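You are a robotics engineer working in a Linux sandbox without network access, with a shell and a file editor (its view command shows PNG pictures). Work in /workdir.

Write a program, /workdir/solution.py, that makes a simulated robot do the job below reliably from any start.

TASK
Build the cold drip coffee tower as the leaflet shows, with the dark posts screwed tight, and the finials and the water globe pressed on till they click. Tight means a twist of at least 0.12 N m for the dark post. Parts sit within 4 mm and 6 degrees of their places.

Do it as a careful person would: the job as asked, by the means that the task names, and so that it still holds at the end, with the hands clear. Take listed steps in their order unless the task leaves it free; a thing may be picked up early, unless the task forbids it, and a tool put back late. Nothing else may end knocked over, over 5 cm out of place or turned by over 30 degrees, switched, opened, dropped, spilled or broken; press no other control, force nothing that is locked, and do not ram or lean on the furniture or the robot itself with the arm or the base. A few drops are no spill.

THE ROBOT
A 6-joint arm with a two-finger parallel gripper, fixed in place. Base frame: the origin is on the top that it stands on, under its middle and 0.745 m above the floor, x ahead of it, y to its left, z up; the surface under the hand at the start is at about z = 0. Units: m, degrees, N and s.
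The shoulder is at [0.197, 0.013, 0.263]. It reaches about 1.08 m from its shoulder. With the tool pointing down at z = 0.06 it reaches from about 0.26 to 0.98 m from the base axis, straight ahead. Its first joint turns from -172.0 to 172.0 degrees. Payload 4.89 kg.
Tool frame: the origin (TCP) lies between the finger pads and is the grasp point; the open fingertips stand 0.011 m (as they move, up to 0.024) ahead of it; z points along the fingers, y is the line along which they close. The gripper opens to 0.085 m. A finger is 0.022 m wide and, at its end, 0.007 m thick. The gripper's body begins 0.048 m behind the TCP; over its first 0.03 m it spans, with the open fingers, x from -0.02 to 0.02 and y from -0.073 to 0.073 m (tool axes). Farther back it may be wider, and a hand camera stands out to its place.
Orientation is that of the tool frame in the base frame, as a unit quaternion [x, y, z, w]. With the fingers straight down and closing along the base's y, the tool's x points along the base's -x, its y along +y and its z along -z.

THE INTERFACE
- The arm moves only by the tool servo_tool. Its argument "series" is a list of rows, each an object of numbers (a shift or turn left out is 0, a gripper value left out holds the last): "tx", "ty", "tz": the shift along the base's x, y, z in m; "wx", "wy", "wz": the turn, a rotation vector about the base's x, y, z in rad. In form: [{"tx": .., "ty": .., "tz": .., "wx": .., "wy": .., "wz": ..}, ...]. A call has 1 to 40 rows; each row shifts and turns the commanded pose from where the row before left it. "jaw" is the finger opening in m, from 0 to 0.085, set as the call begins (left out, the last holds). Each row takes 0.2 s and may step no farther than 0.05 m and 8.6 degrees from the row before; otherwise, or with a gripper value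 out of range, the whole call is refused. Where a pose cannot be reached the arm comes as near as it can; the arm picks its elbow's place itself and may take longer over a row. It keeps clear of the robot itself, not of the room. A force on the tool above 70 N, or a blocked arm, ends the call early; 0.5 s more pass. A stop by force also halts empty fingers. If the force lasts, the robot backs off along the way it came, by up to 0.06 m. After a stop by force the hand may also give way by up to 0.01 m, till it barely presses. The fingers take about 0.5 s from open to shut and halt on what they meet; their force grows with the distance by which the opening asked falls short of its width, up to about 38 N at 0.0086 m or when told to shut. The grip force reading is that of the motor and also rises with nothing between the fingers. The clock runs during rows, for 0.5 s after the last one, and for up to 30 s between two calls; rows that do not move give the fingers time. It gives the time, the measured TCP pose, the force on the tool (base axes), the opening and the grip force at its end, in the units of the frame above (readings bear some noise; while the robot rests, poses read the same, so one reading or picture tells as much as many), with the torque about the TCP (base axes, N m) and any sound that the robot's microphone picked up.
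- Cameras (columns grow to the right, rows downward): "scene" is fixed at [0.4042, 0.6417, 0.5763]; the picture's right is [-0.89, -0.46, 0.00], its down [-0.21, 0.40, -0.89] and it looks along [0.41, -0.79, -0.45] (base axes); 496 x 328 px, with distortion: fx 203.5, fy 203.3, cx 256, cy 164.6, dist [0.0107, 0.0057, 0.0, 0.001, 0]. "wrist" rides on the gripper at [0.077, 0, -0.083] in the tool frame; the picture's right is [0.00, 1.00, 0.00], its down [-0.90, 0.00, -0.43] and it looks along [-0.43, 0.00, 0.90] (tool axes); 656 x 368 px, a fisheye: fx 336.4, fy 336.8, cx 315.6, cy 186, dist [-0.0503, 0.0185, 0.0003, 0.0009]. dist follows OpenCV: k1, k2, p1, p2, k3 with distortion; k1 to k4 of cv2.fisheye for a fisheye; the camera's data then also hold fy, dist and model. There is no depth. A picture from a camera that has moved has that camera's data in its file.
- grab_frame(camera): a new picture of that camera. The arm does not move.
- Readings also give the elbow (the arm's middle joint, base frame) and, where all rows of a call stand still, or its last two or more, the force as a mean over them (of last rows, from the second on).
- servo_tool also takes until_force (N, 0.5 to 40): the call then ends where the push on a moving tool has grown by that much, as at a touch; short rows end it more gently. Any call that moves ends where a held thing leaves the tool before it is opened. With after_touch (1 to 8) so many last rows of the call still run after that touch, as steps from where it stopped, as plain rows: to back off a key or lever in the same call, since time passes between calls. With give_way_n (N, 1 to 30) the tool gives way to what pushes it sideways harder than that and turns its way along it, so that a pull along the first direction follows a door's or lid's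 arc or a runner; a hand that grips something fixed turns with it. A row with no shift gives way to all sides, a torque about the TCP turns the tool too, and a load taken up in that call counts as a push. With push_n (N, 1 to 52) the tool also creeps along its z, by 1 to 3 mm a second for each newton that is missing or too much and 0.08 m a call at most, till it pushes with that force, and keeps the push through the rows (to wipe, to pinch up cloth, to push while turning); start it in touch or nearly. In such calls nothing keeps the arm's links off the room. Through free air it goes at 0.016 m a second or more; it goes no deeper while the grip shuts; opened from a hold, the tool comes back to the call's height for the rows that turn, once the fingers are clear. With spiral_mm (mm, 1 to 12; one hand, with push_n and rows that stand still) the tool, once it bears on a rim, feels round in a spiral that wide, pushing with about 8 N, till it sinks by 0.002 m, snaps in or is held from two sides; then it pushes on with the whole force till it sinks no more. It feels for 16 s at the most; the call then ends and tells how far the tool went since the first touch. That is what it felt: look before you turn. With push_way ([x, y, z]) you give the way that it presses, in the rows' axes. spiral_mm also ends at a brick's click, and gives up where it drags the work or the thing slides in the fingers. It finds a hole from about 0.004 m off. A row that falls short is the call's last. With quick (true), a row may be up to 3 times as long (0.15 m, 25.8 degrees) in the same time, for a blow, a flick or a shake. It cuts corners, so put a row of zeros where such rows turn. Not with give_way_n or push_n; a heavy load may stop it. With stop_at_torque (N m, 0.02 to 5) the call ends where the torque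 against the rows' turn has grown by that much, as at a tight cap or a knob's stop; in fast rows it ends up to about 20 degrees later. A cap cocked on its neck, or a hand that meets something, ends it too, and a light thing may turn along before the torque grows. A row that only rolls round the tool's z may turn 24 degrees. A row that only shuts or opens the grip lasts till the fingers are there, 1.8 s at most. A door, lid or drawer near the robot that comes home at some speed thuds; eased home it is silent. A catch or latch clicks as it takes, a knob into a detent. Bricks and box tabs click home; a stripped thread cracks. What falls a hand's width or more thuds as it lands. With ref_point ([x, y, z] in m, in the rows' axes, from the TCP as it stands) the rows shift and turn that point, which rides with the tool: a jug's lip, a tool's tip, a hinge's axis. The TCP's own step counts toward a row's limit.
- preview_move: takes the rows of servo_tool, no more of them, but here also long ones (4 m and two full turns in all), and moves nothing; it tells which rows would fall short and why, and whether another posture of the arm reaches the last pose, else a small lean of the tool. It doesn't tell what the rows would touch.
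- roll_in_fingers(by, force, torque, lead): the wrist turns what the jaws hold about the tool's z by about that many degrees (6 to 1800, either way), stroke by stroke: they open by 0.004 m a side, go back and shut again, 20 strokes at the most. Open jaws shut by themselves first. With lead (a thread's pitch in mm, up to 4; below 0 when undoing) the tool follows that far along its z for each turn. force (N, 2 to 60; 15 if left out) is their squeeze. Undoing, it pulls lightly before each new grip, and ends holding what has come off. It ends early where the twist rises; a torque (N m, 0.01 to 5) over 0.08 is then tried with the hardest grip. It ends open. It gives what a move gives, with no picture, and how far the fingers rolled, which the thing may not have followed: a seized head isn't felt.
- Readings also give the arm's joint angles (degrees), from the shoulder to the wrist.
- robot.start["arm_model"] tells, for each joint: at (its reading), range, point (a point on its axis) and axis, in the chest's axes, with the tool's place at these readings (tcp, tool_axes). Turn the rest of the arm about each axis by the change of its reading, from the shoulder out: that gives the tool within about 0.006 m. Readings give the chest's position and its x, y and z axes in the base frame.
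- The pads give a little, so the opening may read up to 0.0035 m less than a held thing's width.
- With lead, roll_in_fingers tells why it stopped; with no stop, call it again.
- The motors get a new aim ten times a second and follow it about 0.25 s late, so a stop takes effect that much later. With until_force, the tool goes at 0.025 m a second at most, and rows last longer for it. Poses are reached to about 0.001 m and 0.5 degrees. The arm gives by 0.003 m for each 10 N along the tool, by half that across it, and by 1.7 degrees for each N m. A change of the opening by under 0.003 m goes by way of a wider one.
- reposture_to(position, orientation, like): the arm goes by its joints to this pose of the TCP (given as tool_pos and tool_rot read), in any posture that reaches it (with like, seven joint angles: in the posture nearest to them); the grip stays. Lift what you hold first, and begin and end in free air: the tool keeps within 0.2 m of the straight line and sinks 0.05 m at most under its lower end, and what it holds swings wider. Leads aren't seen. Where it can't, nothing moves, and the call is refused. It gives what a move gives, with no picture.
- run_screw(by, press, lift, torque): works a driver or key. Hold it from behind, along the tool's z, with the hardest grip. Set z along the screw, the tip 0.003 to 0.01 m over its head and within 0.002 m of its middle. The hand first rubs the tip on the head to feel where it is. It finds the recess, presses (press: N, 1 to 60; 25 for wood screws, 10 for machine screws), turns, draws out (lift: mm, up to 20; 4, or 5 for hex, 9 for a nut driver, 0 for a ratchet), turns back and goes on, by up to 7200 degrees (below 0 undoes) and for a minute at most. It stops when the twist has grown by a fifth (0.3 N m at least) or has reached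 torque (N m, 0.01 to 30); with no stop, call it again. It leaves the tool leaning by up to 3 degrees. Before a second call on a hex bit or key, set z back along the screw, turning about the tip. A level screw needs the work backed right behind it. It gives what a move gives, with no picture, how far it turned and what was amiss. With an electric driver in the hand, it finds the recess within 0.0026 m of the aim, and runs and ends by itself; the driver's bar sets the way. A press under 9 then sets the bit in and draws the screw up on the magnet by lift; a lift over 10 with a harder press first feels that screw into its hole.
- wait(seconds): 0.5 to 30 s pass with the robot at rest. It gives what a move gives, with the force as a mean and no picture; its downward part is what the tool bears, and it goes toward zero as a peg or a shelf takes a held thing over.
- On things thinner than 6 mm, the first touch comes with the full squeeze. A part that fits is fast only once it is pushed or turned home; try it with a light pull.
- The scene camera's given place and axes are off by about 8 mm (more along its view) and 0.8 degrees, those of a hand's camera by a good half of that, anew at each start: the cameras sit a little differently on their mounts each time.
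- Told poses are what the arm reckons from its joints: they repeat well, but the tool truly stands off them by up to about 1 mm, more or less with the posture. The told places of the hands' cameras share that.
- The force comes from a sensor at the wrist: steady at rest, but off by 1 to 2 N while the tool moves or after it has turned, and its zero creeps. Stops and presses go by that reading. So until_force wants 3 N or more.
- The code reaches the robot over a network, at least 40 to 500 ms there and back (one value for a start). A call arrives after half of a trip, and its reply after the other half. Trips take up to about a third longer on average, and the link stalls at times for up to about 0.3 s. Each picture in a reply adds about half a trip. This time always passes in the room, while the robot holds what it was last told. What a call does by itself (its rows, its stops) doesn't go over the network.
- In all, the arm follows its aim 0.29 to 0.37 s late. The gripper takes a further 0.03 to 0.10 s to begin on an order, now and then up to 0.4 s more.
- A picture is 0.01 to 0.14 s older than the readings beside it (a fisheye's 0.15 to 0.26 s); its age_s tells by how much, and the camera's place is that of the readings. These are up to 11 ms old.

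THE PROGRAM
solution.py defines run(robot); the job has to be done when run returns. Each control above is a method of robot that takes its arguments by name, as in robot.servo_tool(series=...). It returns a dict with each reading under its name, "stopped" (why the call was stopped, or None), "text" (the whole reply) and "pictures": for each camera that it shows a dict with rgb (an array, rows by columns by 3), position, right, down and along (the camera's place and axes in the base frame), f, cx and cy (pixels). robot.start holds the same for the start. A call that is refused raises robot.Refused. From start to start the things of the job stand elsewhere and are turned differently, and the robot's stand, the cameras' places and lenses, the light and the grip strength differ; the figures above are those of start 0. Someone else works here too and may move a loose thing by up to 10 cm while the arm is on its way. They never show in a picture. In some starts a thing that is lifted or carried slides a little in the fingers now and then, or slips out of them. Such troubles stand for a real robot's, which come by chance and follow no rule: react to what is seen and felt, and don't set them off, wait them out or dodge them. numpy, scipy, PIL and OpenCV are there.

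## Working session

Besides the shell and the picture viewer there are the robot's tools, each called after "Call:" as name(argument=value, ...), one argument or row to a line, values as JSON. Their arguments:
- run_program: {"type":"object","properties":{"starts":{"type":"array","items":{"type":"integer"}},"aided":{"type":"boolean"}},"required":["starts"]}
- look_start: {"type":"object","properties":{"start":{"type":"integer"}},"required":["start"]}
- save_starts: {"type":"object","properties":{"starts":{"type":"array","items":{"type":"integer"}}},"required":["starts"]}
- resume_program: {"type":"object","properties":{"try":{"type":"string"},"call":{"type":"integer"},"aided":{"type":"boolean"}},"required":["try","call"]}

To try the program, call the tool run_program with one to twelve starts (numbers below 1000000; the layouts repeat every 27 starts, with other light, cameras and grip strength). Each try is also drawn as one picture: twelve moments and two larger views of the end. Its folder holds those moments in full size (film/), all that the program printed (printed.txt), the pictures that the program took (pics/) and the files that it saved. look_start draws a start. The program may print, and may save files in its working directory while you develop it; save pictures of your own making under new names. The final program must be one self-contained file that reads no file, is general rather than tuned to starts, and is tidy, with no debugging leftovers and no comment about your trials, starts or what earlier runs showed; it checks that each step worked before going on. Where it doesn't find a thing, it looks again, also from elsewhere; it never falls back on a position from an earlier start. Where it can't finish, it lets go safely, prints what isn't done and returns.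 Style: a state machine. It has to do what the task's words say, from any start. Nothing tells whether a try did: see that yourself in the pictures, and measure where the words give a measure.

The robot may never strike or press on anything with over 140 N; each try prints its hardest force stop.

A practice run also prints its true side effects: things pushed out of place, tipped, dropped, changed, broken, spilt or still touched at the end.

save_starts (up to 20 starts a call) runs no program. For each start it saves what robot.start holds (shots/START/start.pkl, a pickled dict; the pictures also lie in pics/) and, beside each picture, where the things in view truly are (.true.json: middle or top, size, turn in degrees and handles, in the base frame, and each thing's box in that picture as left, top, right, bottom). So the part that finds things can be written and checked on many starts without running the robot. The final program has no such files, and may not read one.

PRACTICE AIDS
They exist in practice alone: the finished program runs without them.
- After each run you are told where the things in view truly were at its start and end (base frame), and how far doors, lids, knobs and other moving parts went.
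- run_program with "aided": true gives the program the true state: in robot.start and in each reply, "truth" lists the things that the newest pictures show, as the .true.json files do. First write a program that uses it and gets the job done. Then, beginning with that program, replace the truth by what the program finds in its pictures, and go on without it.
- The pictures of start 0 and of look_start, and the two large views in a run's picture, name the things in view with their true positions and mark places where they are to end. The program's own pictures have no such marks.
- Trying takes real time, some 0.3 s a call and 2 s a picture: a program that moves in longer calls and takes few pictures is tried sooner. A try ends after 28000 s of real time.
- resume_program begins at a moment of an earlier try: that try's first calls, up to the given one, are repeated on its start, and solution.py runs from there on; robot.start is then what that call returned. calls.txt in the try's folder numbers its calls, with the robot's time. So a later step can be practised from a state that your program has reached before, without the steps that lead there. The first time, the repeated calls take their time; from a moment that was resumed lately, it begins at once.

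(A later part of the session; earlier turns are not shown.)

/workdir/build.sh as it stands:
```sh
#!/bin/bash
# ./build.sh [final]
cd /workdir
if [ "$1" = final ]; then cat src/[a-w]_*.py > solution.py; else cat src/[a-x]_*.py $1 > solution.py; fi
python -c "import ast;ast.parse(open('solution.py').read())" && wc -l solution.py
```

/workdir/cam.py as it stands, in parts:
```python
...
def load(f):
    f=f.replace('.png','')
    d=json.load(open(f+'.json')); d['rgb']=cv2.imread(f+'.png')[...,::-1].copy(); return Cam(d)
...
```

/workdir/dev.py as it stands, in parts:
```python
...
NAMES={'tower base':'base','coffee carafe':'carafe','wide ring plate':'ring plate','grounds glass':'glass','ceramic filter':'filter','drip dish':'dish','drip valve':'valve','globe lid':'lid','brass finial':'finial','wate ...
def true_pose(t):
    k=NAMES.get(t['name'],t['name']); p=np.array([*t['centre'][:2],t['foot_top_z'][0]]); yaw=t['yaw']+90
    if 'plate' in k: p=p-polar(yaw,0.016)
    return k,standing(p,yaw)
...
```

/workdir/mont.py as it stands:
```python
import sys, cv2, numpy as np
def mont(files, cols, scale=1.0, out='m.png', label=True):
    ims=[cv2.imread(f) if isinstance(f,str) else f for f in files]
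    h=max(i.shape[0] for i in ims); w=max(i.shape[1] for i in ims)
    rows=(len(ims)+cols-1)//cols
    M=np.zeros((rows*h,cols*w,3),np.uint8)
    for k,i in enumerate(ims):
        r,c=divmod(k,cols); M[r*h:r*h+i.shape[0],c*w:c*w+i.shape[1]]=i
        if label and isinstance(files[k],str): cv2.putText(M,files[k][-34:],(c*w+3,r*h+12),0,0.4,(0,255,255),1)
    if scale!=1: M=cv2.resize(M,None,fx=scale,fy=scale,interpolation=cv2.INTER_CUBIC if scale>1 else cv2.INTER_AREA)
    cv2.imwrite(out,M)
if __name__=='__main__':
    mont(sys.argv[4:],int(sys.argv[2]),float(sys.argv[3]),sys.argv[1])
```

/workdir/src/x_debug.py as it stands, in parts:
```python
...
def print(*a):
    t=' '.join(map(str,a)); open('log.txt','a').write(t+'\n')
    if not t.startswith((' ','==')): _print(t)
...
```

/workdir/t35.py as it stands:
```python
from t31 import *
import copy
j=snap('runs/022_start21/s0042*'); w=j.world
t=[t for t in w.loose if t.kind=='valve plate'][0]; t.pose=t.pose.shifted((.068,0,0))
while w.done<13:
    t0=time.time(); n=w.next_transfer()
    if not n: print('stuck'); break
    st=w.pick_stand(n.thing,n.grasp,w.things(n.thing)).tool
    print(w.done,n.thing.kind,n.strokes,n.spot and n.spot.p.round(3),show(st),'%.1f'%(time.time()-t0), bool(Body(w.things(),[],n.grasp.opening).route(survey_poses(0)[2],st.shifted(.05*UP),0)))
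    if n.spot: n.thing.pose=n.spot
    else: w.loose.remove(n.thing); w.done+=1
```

```bash
cd /workdir; timeout 400 python t35.py; cat > t43.py <<'E'
# end offsets from the base's axis, from the last truth seen of each part once mounted
from dev import *
import collections
S=collections.defaultdict(list)
for d in sorted(glob.glob('runs/02[0-9]_start*')):
    fs=sorted(glob.glob(d+'/v*.pkl'))
    if not fs: continue
    D=pickle.load(open(fs[-1],'rb'))
    if D['done']<18 or not D['truth']: continue
    T={}
    for f in fs[-4:]:
        for t in pickle.load(open(f,'rb'))['truth'] or []: T[NAMES.get(t['name'],t['name'])]=(true_pose(t)[1].p,t['tilt'])
    if 'base' not in T: continue
    for k in T:
        if k in('carafe','ring plate','glass','filter','dish','valve plate','valve','globe','lid'): S[k].append(np.r_[(T[k][0]-T['base'][0])[:2]*1000,T[k][1]])
for k,v in S.items():
    v=np.array(v); r=np.hypot(*v[:,:2].T); print(k,len(v),'mean',v[:,:2].mean(0).round(1),'r',np.percentile(r,[50,90,100]).round(1),'tilt max',v[:,2].max())
E
python t43.py
```

```text
0 dark post () None [ 0.715 -0.321  0.108] yaw -70 tilt -0 roll 33 span 0.623 0.141 0.6 True
1 dark post () None [ 0.768 -0.351  0.108] yaw -80 tilt -0 roll 44 span 0.684 0.13 0.6 True
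2 dark post () None [ 0.82  -0.38   0.108] yaw -120 tilt -0 roll 84 span 0.744 0.071 0.5 True
3 carafe () None [ 0.483 -0.049  0.081] yaw -20 tilt -0 roll -5 span 0.310 0.148 0.5 True
4 ring plate () None [ 0.861 -0.242  0.018] yaw -137 tilt -0 roll 111 span 0.726 0.063 0.5 True
5 glass () None [ 0.518 -0.21   0.068] yaw -40 tilt -0 roll -0 span 0.388 0.174 0.4 True
6 filter () None [0.607 0.07  0.061] yaw -10 tilt -0 roll 3 span 0.437 0.171 0.4 True
7 dish () None [0.773 0.003 0.027] yaw -30 tilt -0 roll 19 span 0.600 0.155 0.4 True
8 pale post () None [ 0.686 -0.375  0.12 ] yaw -40 tilt -0 roll -1 span 0.625 0.173 0.4 True
9 pale post () None [ 0.738 -0.403  0.12 ] yaw -40 tilt -0 roll -0 span 0.685 0.13 0.3 True
10 valve plate (array([-0.0471376 ,  0.01667472,  0.        ]),) [ 1.061 -0.354  0.   ] [ 1.034 -0.335  0.031] yaw -94 tilt 0 roll 72 span 0.788 0.027 0.2 True
10 valve plate () [0.585 0.085 0.   ] [ 1.003 -0.322  0.028] yaw -19 tilt 24 roll -8 span 0.798 0.017 0.7 True
10 pale post () None [ 0.791 -0.432  0.12 ] yaw -40 tilt -0 roll 0 span 0.745 0.07 0.1 True
11 valve plate () None [0.593 0.082 0.018] yaw -20 tilt -0 roll 14 span 0.423 0.16 0.1 True
12 finial () None [ 0.615 -0.009  0.026] yaw -10 tilt -0 roll -5 span 0.438 0.169 0.1 True
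carafe 25 mean [-0.5 -0. ] r [1.  1.4 2. ] tilt max 0.0
ring plate 25 mean [-0.  -0.1] r [0.8 1.1 1.5] tilt max 0.0
glass 25 mean [-0.5 -0. ] r [1.4 2.  2.2] tilt max 0.0
filter 25 mean [-0.5 -0. ] r [2.2 2.8 3. ] tilt max 0.0
dish 25 mean [-0.8 -0.2] r [2.  2.2 2.2] tilt max 0.0
valve plate 25 mean [-0.5  0.1] r [0.8 1.8 2. ] tilt max 0.0
valve 25 mean [-0.8  0.1] r [1.4 2.1 2.2] tilt max 0.0
lid 25 mean [-1.2  0.1] r [2.  3.  3.2] tilt max 0.0
globe 2 mean [-1.5  0. ] r [1.5 1.9 2. ] tilt max 0.0
```

```bash
cd /workdir; ./build.sh final; awk 'length>120{print FILENAME": "FNR": "length}' src/[a-w]_*.py; cat > unused.py <<'E'
import ast,re,collections
s=open('/workdir/solution.py').read(); t=ast.parse(s)
words=collections.Counter(re.findall(r'\w+',s))
for n in ast.walk(t):
    if isinstance(n,(ast.FunctionDef,ast.ClassDef)) and words[n.name]<2 and not n.name.startswith('__'): print('def',n.name)
    if isinstance(n,ast.Name) and isinstance(n.ctx,ast.Store) and words[n.id]<2: print('var',n.id,n.lineno)
    if isinstance(n,ast.FunctionDef):
        st={x.id for x in ast.walk(n) if isinstance(x,ast.Name) and isinstance(x.ctx,ast.Store)}|{a.arg for a in n.args.args}
        ld={x.id for x in ast.walk(n) if isinstance(x,ast.Name) and isinstance(x.ctx,ast.Load)}
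        for u in st-ld-{'_','self','cls'}: print('unused',u,'in',n.name)
    if isinstance(n,ast.Attribute) and isinstance(n.ctx,ast.Store) and len(re.findall(r'\.%s\b'%n.attr,s))<2: print('attr',n.attr)
E
python unused.py
```

```text
2027 solution.py
src/c_finding.py: 175: 121
src/d_planning.py: 302: 128
src/d_planning.py: 617: 122
def calibrate
def inspect
def approach
def carry
def park
def set_down
def release
def check
def recover
```

```bash
cd /workdir && ls && wc -l src/*.py && awk 'length>120 {print FILENAME": "FNR}' src/*.py
```

```text
ba0.py
build.sh
cal0.npy
cals.pkl
cam.py
dev.py
drop.py
e1.py
e2.py
e3.py
e4.py
e5.py
ed.py
keep
kin.py
lay.py
lays.py
lib0.py
lib1.py
mk.sh
mont.py
ortho0.py
pics
pk.py
prof.py
reach.py
resume.sh
room.py
runs
shots
sm.py
snap.py
solution.py
src
start0
t1.py
t10.py
t11.py
t12.py
t13.py
t14.py
t15.py
t16.py
t17.py
t18.py
t19.py
t2.py
t20.py
t21.py
t22.py
t23.py
t24.py
t25.py
t26.py
t27.py
t28.py
t29.py
t3.py
t30.py
t31.py
t32.py
t33.py
t34.py
t35.py
t36.py
t37.py
t38.py
t39.py
t4.py
t40.py
t41.py
t42.py
t43.py
t5.py
t6.py
t7.py
t8.py
t9.py
tl.py
tp.py
truth.py
tune.py
unused.py
vw.py
   345 src/a_geometry.py
   279 src/b_vision.py
   254 src/c_finding.py
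   627 src/d_planning.py
    95 src/e_arm.py
   427 src/f_job.py
   117 src/x_debug.py
  2144 total
src/c_finding.py: 175
src/d_planning.py: 302
src/d_planning.py: 617
src/x_debug.py: 5
src/x_debug.py: 21
src/x_debug.py: 29
src/x_debug.py: 30
src/x_debug.py: 31
src/x_debug.py: 37
src/x_debug.py: 40
src/x_debug.py: 44
src/x_debug.py: 56
src/x_debug.py: 58
src/x_debug.py: 62
src/x_debug.py: 66
src/x_debug.py: 70
src/x_debug.py: 71
src/x_debug.py: 82
src/x_debug.py: 86
src/x_debug.py: 99
src/x_debug.py: 103
src/x_debug.py: 117
```

```bash
cd /workdir && cat src/a_geometry.py src/b_vision.py | head -c 29000
```

```text
"""Builds the cold drip coffee tower with a six-joint arm and its wrist camera."""
import itertools
import re
from dataclasses import dataclass
from enum import Enum, auto

import cv2
import numpy as np
from scipy.optimize import least_squares
from scipy.sparse.csgraph import dijkstra
from scipy.spatial.transform import Rotation

MM = 0.001
UP = np.array([0.0, 0.0, 1.0])


# ---------------------------------------------------------------- geometry

def polar(degrees, length=1.0):
    """The level vector (or vectors) of that heading and length."""
    angle = np.radians(degrees)
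    return np.stack([length * np.cos(angle), length * np.sin(angle), 0 * angle * length], -1)


def heading(vector):
    return np.degrees(np.arctan2(vector[..., 1], vector[..., 0]))


def wrap(degrees, period=360.0):
    return (degrees + period / 2) % period - period / 2


def unit(vector):
    return vector / (np.linalg.norm(vector, axis=-1, keepdims=True) + 1e-12)


def turn(axes, degrees):
    return Rotation.from_euler(axes, degrees, degrees=True).as_matrix()


class Pose:
    """A place p and a rotation matrix R."""

    def __init__(self, p=(0, 0, 0), R=np.eye(3)):
        self.p = np.array(p, float)
        self.R = R

    def __matmul__(self, other):
        return Pose(self(other.p), self.R @ other.R)

    def __call__(self, points):
        return np.asarray(points) @ self.R.T + self.p

    def local(self, points):
        return (np.asarray(points) - self.p) @ self.R

    def inverse(self):
        return Pose(-self.p @ self.R, self.R.T)

    def shifted(self, shift):
        return Pose(self.p + shift, self.R)

    def twisted(self, twist, pivot):
        """Shifted by twist[:3] and turned by twist[3:] about the pivot."""
        R = Rotation.from_rotvec(twist[3:]).as_matrix()
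        return Pose(pivot + R @ (self.p - pivot) + twist[:3], R @ self.R)

    def twist_to(self, goal):
        return np.r_[goal.p - self.p, Rotation.from_matrix(goal.R @ self.R.T).as_rotvec()]

    @property
    def yaw(self):
        return wrap(heading(self.R[:, 1]) - 90)

    @property
    def lean(self):
        return np.degrees(np.arccos(np.clip(self.R[2, 2], -1, 1)))


def standing(place, yaw=0.0):
    return Pose(place, turn('z', yaw))


def leaning(place, yaw, lean):
    """A pose whose z leans from the vertical toward that heading, and whose y stays level."""
    return Pose(place, turn('ZY', [yaw, lean]))


def ray_hits(points, eye, cylinders):
    """Which points are hidden from the eye by upright cylinders (x, y, radius, bottom, top)."""
    x, y, radius, bottom, top = (column[:, None] for column in np.asarray(cylinders).T)
    way = eye - points + 1e-9
    dx, dy = points[:, 0] - x, points[:, 1] - y
    square = way[:, 0] ** 2 + way[:, 1] ** 2
    middle = -(dx * way[:, 0] + dy * way[:, 1]) / square
    spread = middle ** 2 - (dx ** 2 + dy ** 2 - radius ** 2) / square
    half = np.sqrt(np.maximum(spread, 0))
    low, high = (bottom - points[:, 2]) / way[:, 2], (top - points[:, 2]) / way[:, 2]
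    enter = np.maximum(np.maximum(middle - half, np.minimum(low, high)), 0)
    leave = np.minimum(np.minimum(middle + half, np.maximum(low, high)), 1)
    return (leave > enter).any(0)


# ---------------------------------------------------------------- shapes
# An edge sample is a row of: point, tangent, the normals of the two faces that meet there, and
# whether the edge shows even where it is not on the outline. Sizes are given in mm.

def edge_rows(points, tangents, normal_a, normal_b, shows):
    columns = np.broadcast_arrays(points * MM, tangents, normal_a, normal_b)
    rows = np.concatenate(columns, -1).reshape(-1, 12)
    return np.c_[rows, np.full(len(rows), shows)]


def round_of(radius):
    """Outward and tangent directions at even steps round a circle."""
    angles = np.linspace(0, 360, int(np.clip(4 * radius, 20, 180)), endpoint=False)
    return polar(angles), polar(angles + 90)


def rim(radius, height, at=(0, 0, 0), facing=UP):
    """A circle that shows on a surface: a crease, a lip or a change of colour."""
    out, along = round_of(radius)
    return edge_rows(radius * out + height * UP + at, along, facing, facing, True)


def turned(profile, at=(0, 0, 0)):
    """Edge samples of a solid of revolution; the profile holds (radius, height), from below."""
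    corners = np.array([(0, profile[0][1]), *profile, (0, profile[-1][1])], float)
    steps = np.diff(corners, axis=0)
    normals = unit(steps[:, ::-1] * [1, -1])
    rows = []
    for (radius, height), before, after in zip(corners[1:-1], normals, normals[1:]):
        if before[0] * after[1] - before[1] * after[0] > 0:
            out, along = round_of(radius)
            rows.append(edge_rows(radius * out + height * UP + at, along,
                                  before[0] * out + before[1] * UP,
                                  after[0] * out + after[1] * UP, False))
    angles = np.arange(0.0, 360, 5)
    for start, step, normal in zip(corners, steps, normals):
        count = int(abs(step[1]) / 1.5)
        for radius, height in start + np.outer((np.arange(count) + 0.5) / max(count, 1), step):
            rows.append(edge_rows(polar(angles, radius) + height * UP + at,
                                  unit(polar(angles, step[0]) + step[1] * UP),
                                  polar(angles - 2.5, normal[0]) + normal[1] * UP,
                                  polar(angles + 2.5, normal[0]) + normal[1] * UP, False))
    return np.vstack(rows)


def slab(outline, thickness):
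    """Edge samples of a flat plate; the outline runs anticlockwise in short steps."""
    along = unit(np.roll(outline, -1, 0) - np.roll(outline, 1, 0))
    out = np.cross(along, UP)
    return np.vstack([edge_rows(outline + thickness * UP, along, UP, out, False),
                      edge_rows(outline, along, out, -UP, False)])


class Shape:
    """Edges to see a thing by, a hull of cylinders to keep clear of, and its profile."""

    def __init__(self, hull, profile=None, edges=(), clear=False, symmetry=0):
        self.hull = np.array(hull, float) * MM
        self.edges = np.vstack([*edges, *([turned(profile)] if profile else [])])
        self.clear = clear
        self.symmetry = symmetry
        self.height = self.hull[:, 4].max()
        self.radius = (np.hypot(*self.hull[:, :2].T) + self.hull[:, 2]).max()
        self.core = [np.array([0, 0, min(r0, r1) - 0.5, z0 + 0.2, z1 - 0.2]) * MM
                     for (r0, z0), (r1, z1) in zip(profile or [], (profile or [])[1:])
                     if z1 - z0 > 0.5 and min(r0, r1) > 1]

    def contour(self, eye):
        """The points and tangents of the edges that show from the eye (all in own axes)."""
        sight = eye - self.edges[:, :3]
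        a = np.einsum('ij,ij->i', sight, self.edges[:, 6:9]) > 0
        b = np.einsum('ij,ij->i', sight, self.edges[:, 9:12]) > 0
        marked = self.edges[:, 12] > 0
        seen = self.edges[(a != b) | marked & (a | self.clear)]
        if self.core:
            seen = seen[~ray_hits(seen[:, :3], eye, self.core) | (seen[:, 12] > 0) & self.clear]
        return seen[:, :3], seen[:, 3:6]


def stack(*layers):
    """A hull of coaxial cylinders from (radius, top) pairs."""
    bottoms = [0] + [top for _, top in layers]
    return [(0, 0, radius, bottom, top) for (radius, top), bottom in zip(layers, bottoms)]


POST_CIRCLE = 64
THREAD_DEPTH = 4 * MM
CORNERS = (0.0, 120.0, 240.0)
PEGS = list(itertools.product((-60, 0, 60), (-30, 30)))


def three_armed_plate(hole):
    hub, half = 33.5, 12.8
    side = np.c_[np.arange(np.sqrt(hub ** 2 - half ** 2), POST_CIRCLE, 1.5)] * [1, 0, 0]
    root = np.degrees(np.arcsin(half / hub))
    arm = np.vstack([side - [0, half, 0],
                     polar(np.linspace(-90, 90, 27), half) + [POST_CIRCLE, 0, 0],
                     side[::-1] + [0, half, 0],
                     polar(np.linspace(root, 120 - root, 30)[1:-1], hub)])
    outline = np.vstack([arm @ turn('z', corner).T for corner in CORNERS])
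    holes = [rim(4.6, 10, polar(corner, POST_CIRCLE)) for corner in CORNERS]
    hull = [(*polar(corner, reach)[:2], half + 1, 0, 10)
            for corner in CORNERS for reach in (38, 51, POST_CIRCLE)]
    return Shape(hull + stack((hub, 10)), edges=[slab(outline, 10), rim(hole, 10), *holes],
                 symmetry=120)


def traced(corners):
    """Points all round a polygon."""
    return np.vstack([np.linspace(a, b, 50, endpoint=False) for a, b in zip(corners, np.roll(corners, -1, 0))])


def post_rack(length=166, width=105):
    outline = traced(np.array([(-1, -1, 0), (1, -1, 0), (1, 1, 0), (-1, 1, 0)]) * [length / 2, width / 2, 0])
    hull = [(x, 0, 53, 0, 20) for x in (-30, 0, 30)]
    hull += [(x, y, radius, 0, top) for x, y in PEGS for radius, top in ((26, 20), (4, 36))]
    return Shape(hull, edges=[slab(outline, 20)], symmetry=180)


def leaflet_board():
    """The outline of the leaflet's face, which leans back by 30 degrees."""
    corners = np.array([(-2.7, -210, 4.6), (-2.7, 210, 4.6), (-153, 210, 265.5), (-153, -210, 265.5)])
    outline = traced(corners)
    along, facing = unit(np.roll(outline, -1, 0) - outline), turn('y', 60) @ UP
    return Shape(stack((260, 266)), edges=[edge_rows(outline, along, facing, facing, True)])


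def base_studs():
    spots = [polar(corner, POST_CIRCLE) for corner in CORNERS]
    return Shape([(x, y, 3, 24, 35) for x, y, _ in spots],
                 edges=[turned([(2.6, 24), (2.6, 33), (2, 35)], spot) for spot in spots], symmetry=120)


SHAPES = {
    'base': Shape(stack((88, 24), (41, 27)), [(85.5, 0), (88, 6.5), (88, 20), (84, 24)],
                  [rim(38.2, 26.8), rim(41.2, 28.8)]),
    'studs': base_studs(),
    'rack': post_rack(),
    'board': leaflet_board(),
    'pedestal': Shape(stack((90, 330)), [(90, 0), (90, 330)]),
    'block': Shape(stack((26, 34)), [(26, 0), (26, 33.5)], [rim(8.2, 33.5)]),
    'dark post': Shape(stack((11.5, 92), (4, 118)),
                       [(11.2, 0), (11.1, 18), (10.2, 24), (11, 48), (10.1, 76), (11.1, 82), (11.1, 92),
                        (4, 92), (4, 117), (3.3, 118)]),
    'pale post': Shape(stack((9.5, 104), (4, 124)),
                       [(9.1, 0), (9.1, 20), (8.4, 26), (9.1, 52), (8.3, 88), (9.2, 94), (9.2, 104),
                        (4, 104), (4, 123), (3.3, 124)]),
    'carafe': Shape(stack((37, 52), (24, 82)),
                    [(34.8, 0), (36.8, 4), (36.8, 39), (21, 60), (22.7, 60), (22.7, 74.5), (22.5, 82)],
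                    [rim(22.7, 74.5), rim(22.5, 82)], clear=True),
    'ring plate': three_armed_plate(18.7),
    'glass': Shape(stack((26, 70)), [(18, 0), (18, 8), (26.2, 8), (26, 70)], [rim(26, 70)], clear=True),
    'filter': Shape(stack((22, 5), (5, 49)),
                    [(22, 4), (22, 4.8), (2.5, 4.8), (2.5, 35.2), (4.8, 35.2), (4.8, 46.5), (2.5, 49)]),
    'dish': Shape(stack((27, 17)), edges=[rim(27.2, 16.8), rim(20.8, 16.8)]),
    'valve plate': three_armed_plate(8),
    'finial': Shape(stack((9, 25)), [(8.8, 0), (8.8, 12.8), (7.4, 18), (4.5, 22), (1, 25)]),
    'valve': Shape(stack((7.5, 29), (14, 39), (8, 52)),
                   [(1.5, 0), (4.5, 9), (4.7, 12), (7.1, 16), (7.1, 30), (13.7, 30), (13.7, 39), (7.5, 39),
                    (8.5, 44), (6.5, 52)]),
    'globe': Shape(stack((20, 13), (42, 62), (26, 79)),
                   [(20, 0), (20, 13.2), (35, 22), (41.3, 37), (40, 48.2), (26, 62.5), (26.4, 79)],
                   [rim(26.4, 79)], clear=True),
    'lid': Shape(stack((28, 14), (9, 31)),
                 [(21, 0), (21, 6.7), (28, 6.7), (28, 9), (4.7, 14), (4.7, 20.5), (8.7, 20.5), (8.7, 27),
                  (6.2, 31)]),
}


@dataclass(eq=False)
class Thing:
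    kind: str
    pose: Pose
    score: float = 1.0

    @property
    def shape(self):
        return SHAPES[self.kind]

    @property
    def middle(self):
        return self.pose(UP * self.shape.height / 2)

    @property
    def top(self):
        return self.pose(UP * self.shape.height)

    @property
    def extent(self):
        return np.hypot(self.shape.radius, self.shape.height / 2)

    @property
    def lying(self):
        return self.pose.lean > 1

    def at(self, pose):
        return Thing(self.kind, pose)

    def distance(self, points):
        """The signed distance of points from the hull."""
        local = self.pose.local(points)[..., None, :]
        x, y, radius, bottom, top = self.shape.hull.T
        across = np.hypot(local[..., 0] - x, local[..., 1] - y) - radius
        along = np.maximum(bottom - local[..., 2], local[..., 2] - top)
        outside = np.hypot(np.maximum(across, 0), np.maximum(along, 0))
        return (outside + np.minimum(np.maximum(across, along), 0)).min(-1)


def box_distance(points, low, high):
    """The signed distance of points from the box between two corners."""
    beyond = np.maximum(low - points, points - high)
    return np.linalg.norm(np.maximum(beyond, 0), axis=-1) + np.minimum(beyond.max(-1), 0)


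class Leaflet:
    """The leaflet on its prop, and the room's pillar, which stands somewhere behind it.

    Its pose is the middle of its front foot, with x to the front.
    """
    kind, extent = 'leaflet', 0.7
    HALF_WIDTH, HEIGHT, SETBACK = 0.21, 0.2655, 0.153

    def __init__(self, pose):
        self.pose = pose
        self.middle = pose((-0.2, 0, 0.4))

    def distance(self, points):
        local = self.pose.local(points)
        x, y, z = np.moveaxis(local, -1, 0)
        slope = np.arctan2(self.HEIGHT, self.SETBACK)
        faces = (np.abs(x + self.SETBACK) - self.SETBACK) * np.sin(slope) + z * np.cos(slope)
        tent = np.max([faces, np.abs(y) - self.HALF_WIDTH, z - self.HEIGHT], axis=0) - 0.002
        return np.minimum(tent, box_distance(local, (-0.33, -0.13, 0), (-0.22, 0.13, 1.2)))


class Mounting:
    """The robot's own mounting plate, and the mast on it, from which the arm keeps well away."""
    middle, extent = np.array([0, -0.05, 0.4]), 0.6

    def distance(self, points):
        return np.minimum(box_distance(points, (-0.11, -0.21, 0), (0.157, 0.137, 0.1)),
                          box_distance(points, (-0.15, -0.23, 0), (-0.03, -0.11, 1.2)))


# ---------------------------------------------------------------- vision

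CAMERA_MOUNT = Pose((0.077, 0, -0.0828),
                    np.array([(0, 1, 0), (-0.9026, 0, -0.4305), (-0.4305, 0, 0.9026)]).T)
SEE_THROUGH = ('leaflet', 'rack', 'clutter')


def sample(image, pixels):
    """The image's values at these pixels, interpolated; zero outside it."""
    flat = np.asarray(pixels, np.float32).reshape(-1, 2)
    padded = np.resize(flat, (-(-max(len(flat), 1) // 512), 512, 2))
    values = cv2.remap(image, padded, None, cv2.INTER_LINEAR).reshape(-1, *image.shape[2:])
    return values[:len(flat)].reshape(np.shape(pixels)[:-1] + image.shape[2:])


def fingertip_advance(width):
    """How far the fingertips stand ahead of the TCP at that opening."""
    return 0.011 + 0.057 * (np.sqrt(1 - ((width / 2 - 0.0055) / 0.057) ** 2) - np.cos(np.radians(40)))


def edge_tensor(colour):
    """The colour gradient's structure tensor (xx, xy, yy), with hue weighing more than shade."""
    grey = colour.mean(2, keepdims=True)
    image = cv2.GaussianBlur(grey + 2 * (colour - grey), (0, 0), 0.7)
    dx = cv2.Scharr(image, -1, 1, 0) / 32
    dy = cv2.Scharr(image, -1, 0, 1) / 32
    return np.dstack([(dx * dx).mean(2), (dx * dy).mean(2), (dy * dy).mean(2)])


def edge_field(tensor, faint=0.025):
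    """Edge strength from 0 to 1, as a vector of twice the edge normal's angle."""
    xx, xy, yy = np.moveaxis(tensor, 2, 0)
    return np.dstack([xx - yy, 2 * xy]) / (xx + yy + faint ** 2)[..., None]


def camera_pose(picture):
    left, _, right = np.linalg.svd(np.array([picture[axis] for axis in ('right', 'down', 'along')]).T)
    return Pose(picture['position'], left @ right)


class View:
    """A wrist picture with its camera, the tool's pose and the opening when it was taken."""

    def __init__(self, picture, width, correction=Pose(), mount=CAMERA_MOUNT):
        self.told = camera_pose(picture)
        self.tool = self.told @ mount.inverse()
        self.focal = np.array([picture['f'], picture['fy']])
        self.centre = np.array([picture['cx'], picture['cy']])
        self.lens = np.r_[picture['dist'][::-1], 1]
        self.width = width
        self.rgb = picture['rgb']
        self.correct(correction)
        self.colour = self.rgb.astype(np.float32) / self.table_colour()
        self.tensor = edge_tensor(self.colour)
        self.edges = edge_field(self.tensor)
        self.soft_edges = cv2.GaussianBlur(self.edges, (0, 0), 2)

    def correct(self, correction):
        """Applies the measured error of the camera's mount, and masks the fingers anew."""
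        self.camera = self.told @ correction
        self.free = np.zeros(self.rgb.shape[:2], np.float32)
        self.free[3:-3, 3:-3] = 1
        tip, pad = fingertip_advance(self.width), self.width / 2
        blocks = [(0.012, -0.0005, 0.009, 0.001, -0.04), (0.012, 0.002, 0.017, -0.018, -0.04),
                  (0.021, -0.002, 0.032, -0.035, -0.06)]
        for side, (half, inner, outer, front, back) in itertools.product((-1, 1), blocks):
            box = itertools.product((-half, half), (side * (pad + inner), side * (pad + outer)),
                                    (tip + front, tip + back))
            self.mask(self.tool(list(box)))

    def mask(self, points):
        """Leaves out the part of the picture that these points span."""
        cv2.fillConvexPoly(self.free, cv2.convexHull(self.project(points).round().astype(np.int32)), 0)

    def table_colour(self):
        """The commonest near-grey colour of the picture."""
        pixels = self.rgb[::4, ::4][self.free[::4, ::4] > 0].astype(np.float32) + 1
        logs = np.log(pixels)
        greyish = (np.ptp(logs, axis=1) < 0.35) & (pixels[:, 1] > 70) & (pixels[:, 1] < 200)
        return np.median(pixels[greyish] if greyish.any() else pixels, axis=0)

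    def project(self, points, camera=None):
        local = (camera or self.camera).local(points)
        off_axis = np.hypot(local[..., 0], local[..., 1]) + 1e-12
        angle = np.minimum(np.arctan2(off_axis, local[..., 2]), 1.6)
        scale = angle * np.polyval(self.lens, angle ** 2) / off_axis
        return local[..., :2] * scale[..., None] * self.focal + self.centre

    def sight(self, pixels):
        """The directions of these pixels' rays, in the camera's axes."""
        flat = (pixels - self.centre) / self.focal
        angle = bent = np.linalg.norm(flat, axis=-1, keepdims=True)
        for _ in range(6):
            angle = bent / np.polyval(self.lens, angle ** 2)
        return np.concatenate([unit(flat) * np.sin(angle), np.cos(angle)], -1)

    def outline(self, thing, others=()):
        """The edge points of a thing that this view should show, with their normals in it."""
        eye = self.camera.p
        points, tangents = thing.shape.contour(thing.pose.local(eye))
        points, tangents = thing.pose(points), tangents @ thing.pose.R.T
        pixels = self.project(points)
        along = self.project(points + MM * tangents) - pixels
        shown = sample(self.free, pixels) > 0.99
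        sight = unit(thing.middle - eye)
        for other in others:
            aside = np.linalg.norm(np.cross(other.middle - eye, sight))
            if other is not thing and shown.any() and aside < other.extent + thing.extent:
                hull = other.shape.hull + np.array([0, 0, 1.5, 1, 0]) * MM
                shown[shown] = ~ray_hits(other.pose.local(points[shown]), other.pose.local(eye), hull)
        return points[shown], unit(along[shown])[:, ::-1] * [1, -1]

    def agreement(self, pixels, normals, edges=None):
        """From -1 to 1: how well an edge with that normal shows at each pixel."""
        doubled = np.stack([normals[:, 0] ** 2 - normals[:, 1] ** 2, 2 * normals[:, 0] * normals[:, 1]], -1)
        return (sample(self.edges if edges is None else edges, pixels) * doubled).sum(-1)

    def match(self, thing, edges=None):
        """How well a thing's outline lies on the picture's edges."""
        points, normals = self.outline(thing)
        return self.agreement(self.project(points), normals, edges).sum() / max(len(points), 12)

    def nearest_edges(self, pixels, normals, reach):
        """The distance along each normal to the likeliest edge, and that edge's weight."""
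        steps = np.arange(-reach - 1, reach + 1.01, 0.5)
        tensors = sample(self.tensor, pixels[:, None] + steps[:, None] * normals[:, None])
        nx, ny = normals.T[:, :, None]
        slope = np.sqrt(np.maximum(tensors[..., 0] * nx * nx + 2 * tensors[..., 1] * nx * ny
                                   + tensors[..., 2] * ny * ny, 0))
        before, here, after = slope[:, :-4], slope[:, 2:-2], slope[:, 4:]
        peaks = (here >= slope[:, 1:-3]) & (here > slope[:, 3:-1]) & (2 * here > before + after)
        best = np.argmax(peaks * here * np.exp(-(steps[2:-2] / reach) ** 2), axis=1)
        before, here, after, found = (a[np.arange(len(best)), best] for a in (before, here, after, peaks))
        fine = np.clip(0.5 * (after - before) / np.maximum(2 * here - before - after, 1e-6), -0.5, 0.5)
        offsets = steps[2:-2][best] + fine
        weights = self.agreement(pixels + offsets[:, None] * normals, normals)
        return offsets, found * np.maximum(weights, 0) ** 2


def freedoms(axes=np.eye(3), **spreads):
    """The ways a pose may be off, as twists of one spread: x, y, z in mm, rx, ry, rz in degrees."""
    twists = np.zeros((len(spreads), 6))
    for twist, (name, spread) in zip(twists, spreads.items()):
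        axis = axes[:, 'xyz'.index(name[-1])]
        twist[:] = np.r_[0 * axis, np.radians(spread) * axis] if name[0] == 'r' else np.r_[spread * MM * axis, 0 * axis]
    return twists


@dataclass
class Fit:
    motion: Pose
    score: float
    points: int


def fit(things, views, twists, others=(), pivot=None):
    """The motion, of up to some 2.5 spreads along the twists, that lays things on the views' edges."""
    pivot = things[0].middle if pivot is None else pivot
    others = [other for other in others if other not in things and other.kind not in SEE_THROUGH]

    def linearise(amounts):
        motion = Pose().twisted(amounts @ twists, pivot)
        moved = [thing.at(motion @ thing.pose) for thing in things]
        for view in views:
            outlines = [view.outline(thing, [*others, *moved]) for thing in moved]
            points, normals = (np.vstack(part) for part in zip(*outlines))
            pixels = view.project(points)
            moves = twists[:, None, :3] + np.cross(twists[:, None, 3:], points - motion(pivot))
            yield view, pixels, normals, (view.project(points + 0.01 * moves) - pixels) / 0.01

    amounts = np.zeros(len(twists))
    seen = [entry for entry in linearise(amounts) if len(entry[1])]
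    if sum(len(entry[1]) for entry in seen) < 12:
        return Fit(Pose(), 0.0, 0)

    swing = np.max([np.linalg.norm(slopes, axis=2).mean(1) for *_, slopes in seen], axis=0)
    counts = np.ceil(2.5 * swing / 1.5)
    while np.prod(2 * counts + 1) > 6000:
        counts[np.argmax(counts)] -= 1
    trials = np.stack(np.meshgrid(*[np.linspace(-2.5, 2.5, 2 * int(n) + 1) for n in counts]), -1)
    trials = trials.reshape(-1, len(twists))
    blur = float(np.clip(np.max(2.5 * swing / counts) / 2, 0.7, 3))
    total, used = 0, 0
    for view, pixels, normals, slopes in seen:
        some = slice(None, None, 1 + len(pixels) // 100)
        moved = pixels[some] + np.tensordot(trials, slopes[:, some], 1)
        total = total + view.agreement(moved, normals[some], cv2.GaussianBlur(view.edges, (0, 0), blur)).sum(1)
        used += moved.shape[1]
    amounts = trials[np.argmax(total / used - 0.008 * (trials ** 2).sum(1))]

    for reach in (2 * blur + 1.5, 3.0, 2.5, 2.0, 2.0, 1.5):
        normal, pull = np.eye(len(twists)), -amounts
        for view, pixels, normals, slopes in linearise(amounts):
            if len(pixels):
                offsets, weights = view.nearest_edges(pixels, normals, reach)
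                rows = (slopes * normals).sum(2)
                weighted = rows * weights / (1 + (2.5 * offsets / reach) ** 2) / 3
                normal, pull = normal + weighted @ rows.T, pull + weighted @ offsets
        amounts = amounts + np.linalg.solve(normal, pull)
    marks = np.concatenate([view.agreement(pixels, normals) for view, pixels, normals, _ in linearise(amounts)])
    return Fit(Pose().twisted(amounts @ twists, pivot), float(marks.sum() / max(len(marks), 12)), len(marks))


def nearest_views(views, place, count=5):
    """The views that show a place from closest by."""
    return sorted(views, key=lambda view: np.linalg.norm(view.camera.p - place)
                  - sample(view.free, view.project(place)))[:count]


def locate(thing, views, others, spread):
    """The fit of a thing on the table that may be off by a few times the spread (mm)."""
    turning = {'rz': min(spread + 1, 4)} if thing.shape.symmetry else {}
    if thing.lying:
        turning = {'rz': np.degrees(0.8 * spread * MM / thing.extent)}
    return fit([thing], nearest_views(views, thing.middle), freedoms(x=spread, y=spread, **turning), others)


def follow_load(load, view, doubtful):
    """The load as it sits in the fingers now: it may have slid down there, or even turned."""
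    held = load.at(view.tool @ load.pose)
    lowered = max((held.at(held.pose.shifted(-drop * MM * UP)) for drop in range(-4, 18)), key=view.match)
    best = fit([lowered], [view], freedoms(z=0.5))
    pose, to_beat = best.motion @ lowered.pose, best.score + (0.03 if doubtful else 0.08) + 4 / max(best.points, 1)
    if np.linalg.norm(pose.p - held.pose.p) < 1.5 * MM:
        pose = held.pose
    axes = turn('z', view.tool.yaw)
    ways = [freedoms(axes, x=1.5, z=2.5, ry=5), freedoms(axes, x=0.7, y=1, z=1.5, rz=6)]
    for start, twists in itertools.product((lowered, held), ways if load.shape.symmetry else ways[:1]):
        askew = fit([start], [view], twists, pivot=view.tool((0, 0, fingertip_advance(view.width) - 0.005)))
        if askew.score > to_beat:
            pose, to_beat = askew.motion @ start.pose, askew.score
    return load.at(view.tool.inverse() @ pose)


def measure_mount(views, thing):
    """The error of the camera's mount, from spots that several views share.

    These tell little of the camera's height, so that is set by a thing that stands on the table.
    """
    sift = cv2.SIFT_create(contrastThreshold=0.02, enable_precise_upscale=True)
    features = []
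    for view in views:
        spots, marks = sift.detectAndCompute(cv2.cvtColor(view.rgb, cv2.COLOR_RGB2GRAY),
                                             cv2.erode(view.free, np.ones((9, 9))).astype(np.uint8))
        if len(spots) > 1:
            features.append((view.told, view.sight(np.array([spot.pt for spot in spots])), marks))
    pairs = []
    for (told_a, rays_a, marks_a), (told_b, rays_b, marks_b) in itertools.combinations(features, 2):
        matches = np.array([(best.queryIdx, best.trainIdx) for best, second
                            in cv2.BFMatcher().knnMatch(marks_a, marks_b, k=2)
                            if best.distance < 0.7 * second.distance]).reshape(-1, 2).astype(int)
        pairs.append((told_a, rays_a[matches[:, 0]], told_b, rays_b[matches[:, 1]]))

    def correction(error, depth):
        """Shifts the camera along the tool's axes (mm) and turns it (mrad)."""
        return Pose(np.r_[error[:2], depth] * MM @ CAMERA_MOUNT.R,
                    Rotation.from_rotvec(error[2:] * MM).as_matrix())

    def misses(error, depth):
        result, mount = [error / 30], correction(error, depth)
        for told_a, rays_a, told_b, rays_b in pairs:
            a, b = told_a @ mount, told_b @ mount
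            u, v, between = rays_a @ a.R.T, rays_b @ b.R.T, unit(b.p - a.p)
            plane_u, plane_v = np.cross(between, u), np.cross(between, v)
            result.append((plane_u * v).sum(1) / np.sqrt((plane_u ** 2 + plane_v ** 2).sum(1))
                          * views[0].focal[0])
        return np.concatenate(result)

    error, depth = np.zeros(5), 0.0
    for scale, spread in ((2.0, 5), (0.5, 2), (0.3, 1), (0.3, 1)):
        error = least_squares(misses, error, loss='cauchy', f_scale=scale, args=(depth,)).x
        for view in views:
            view.correct(correction(error, depth))
        pose = fit([thing], views, freedoms(x=spread, y=spread, z=spread, rz=2)).motion @ thing.pose
        depth += pose.p[2] / MM
        thing = thing.at(pose.shifted(-pose.p[2] * UP))
    return correction(error, depth)
```

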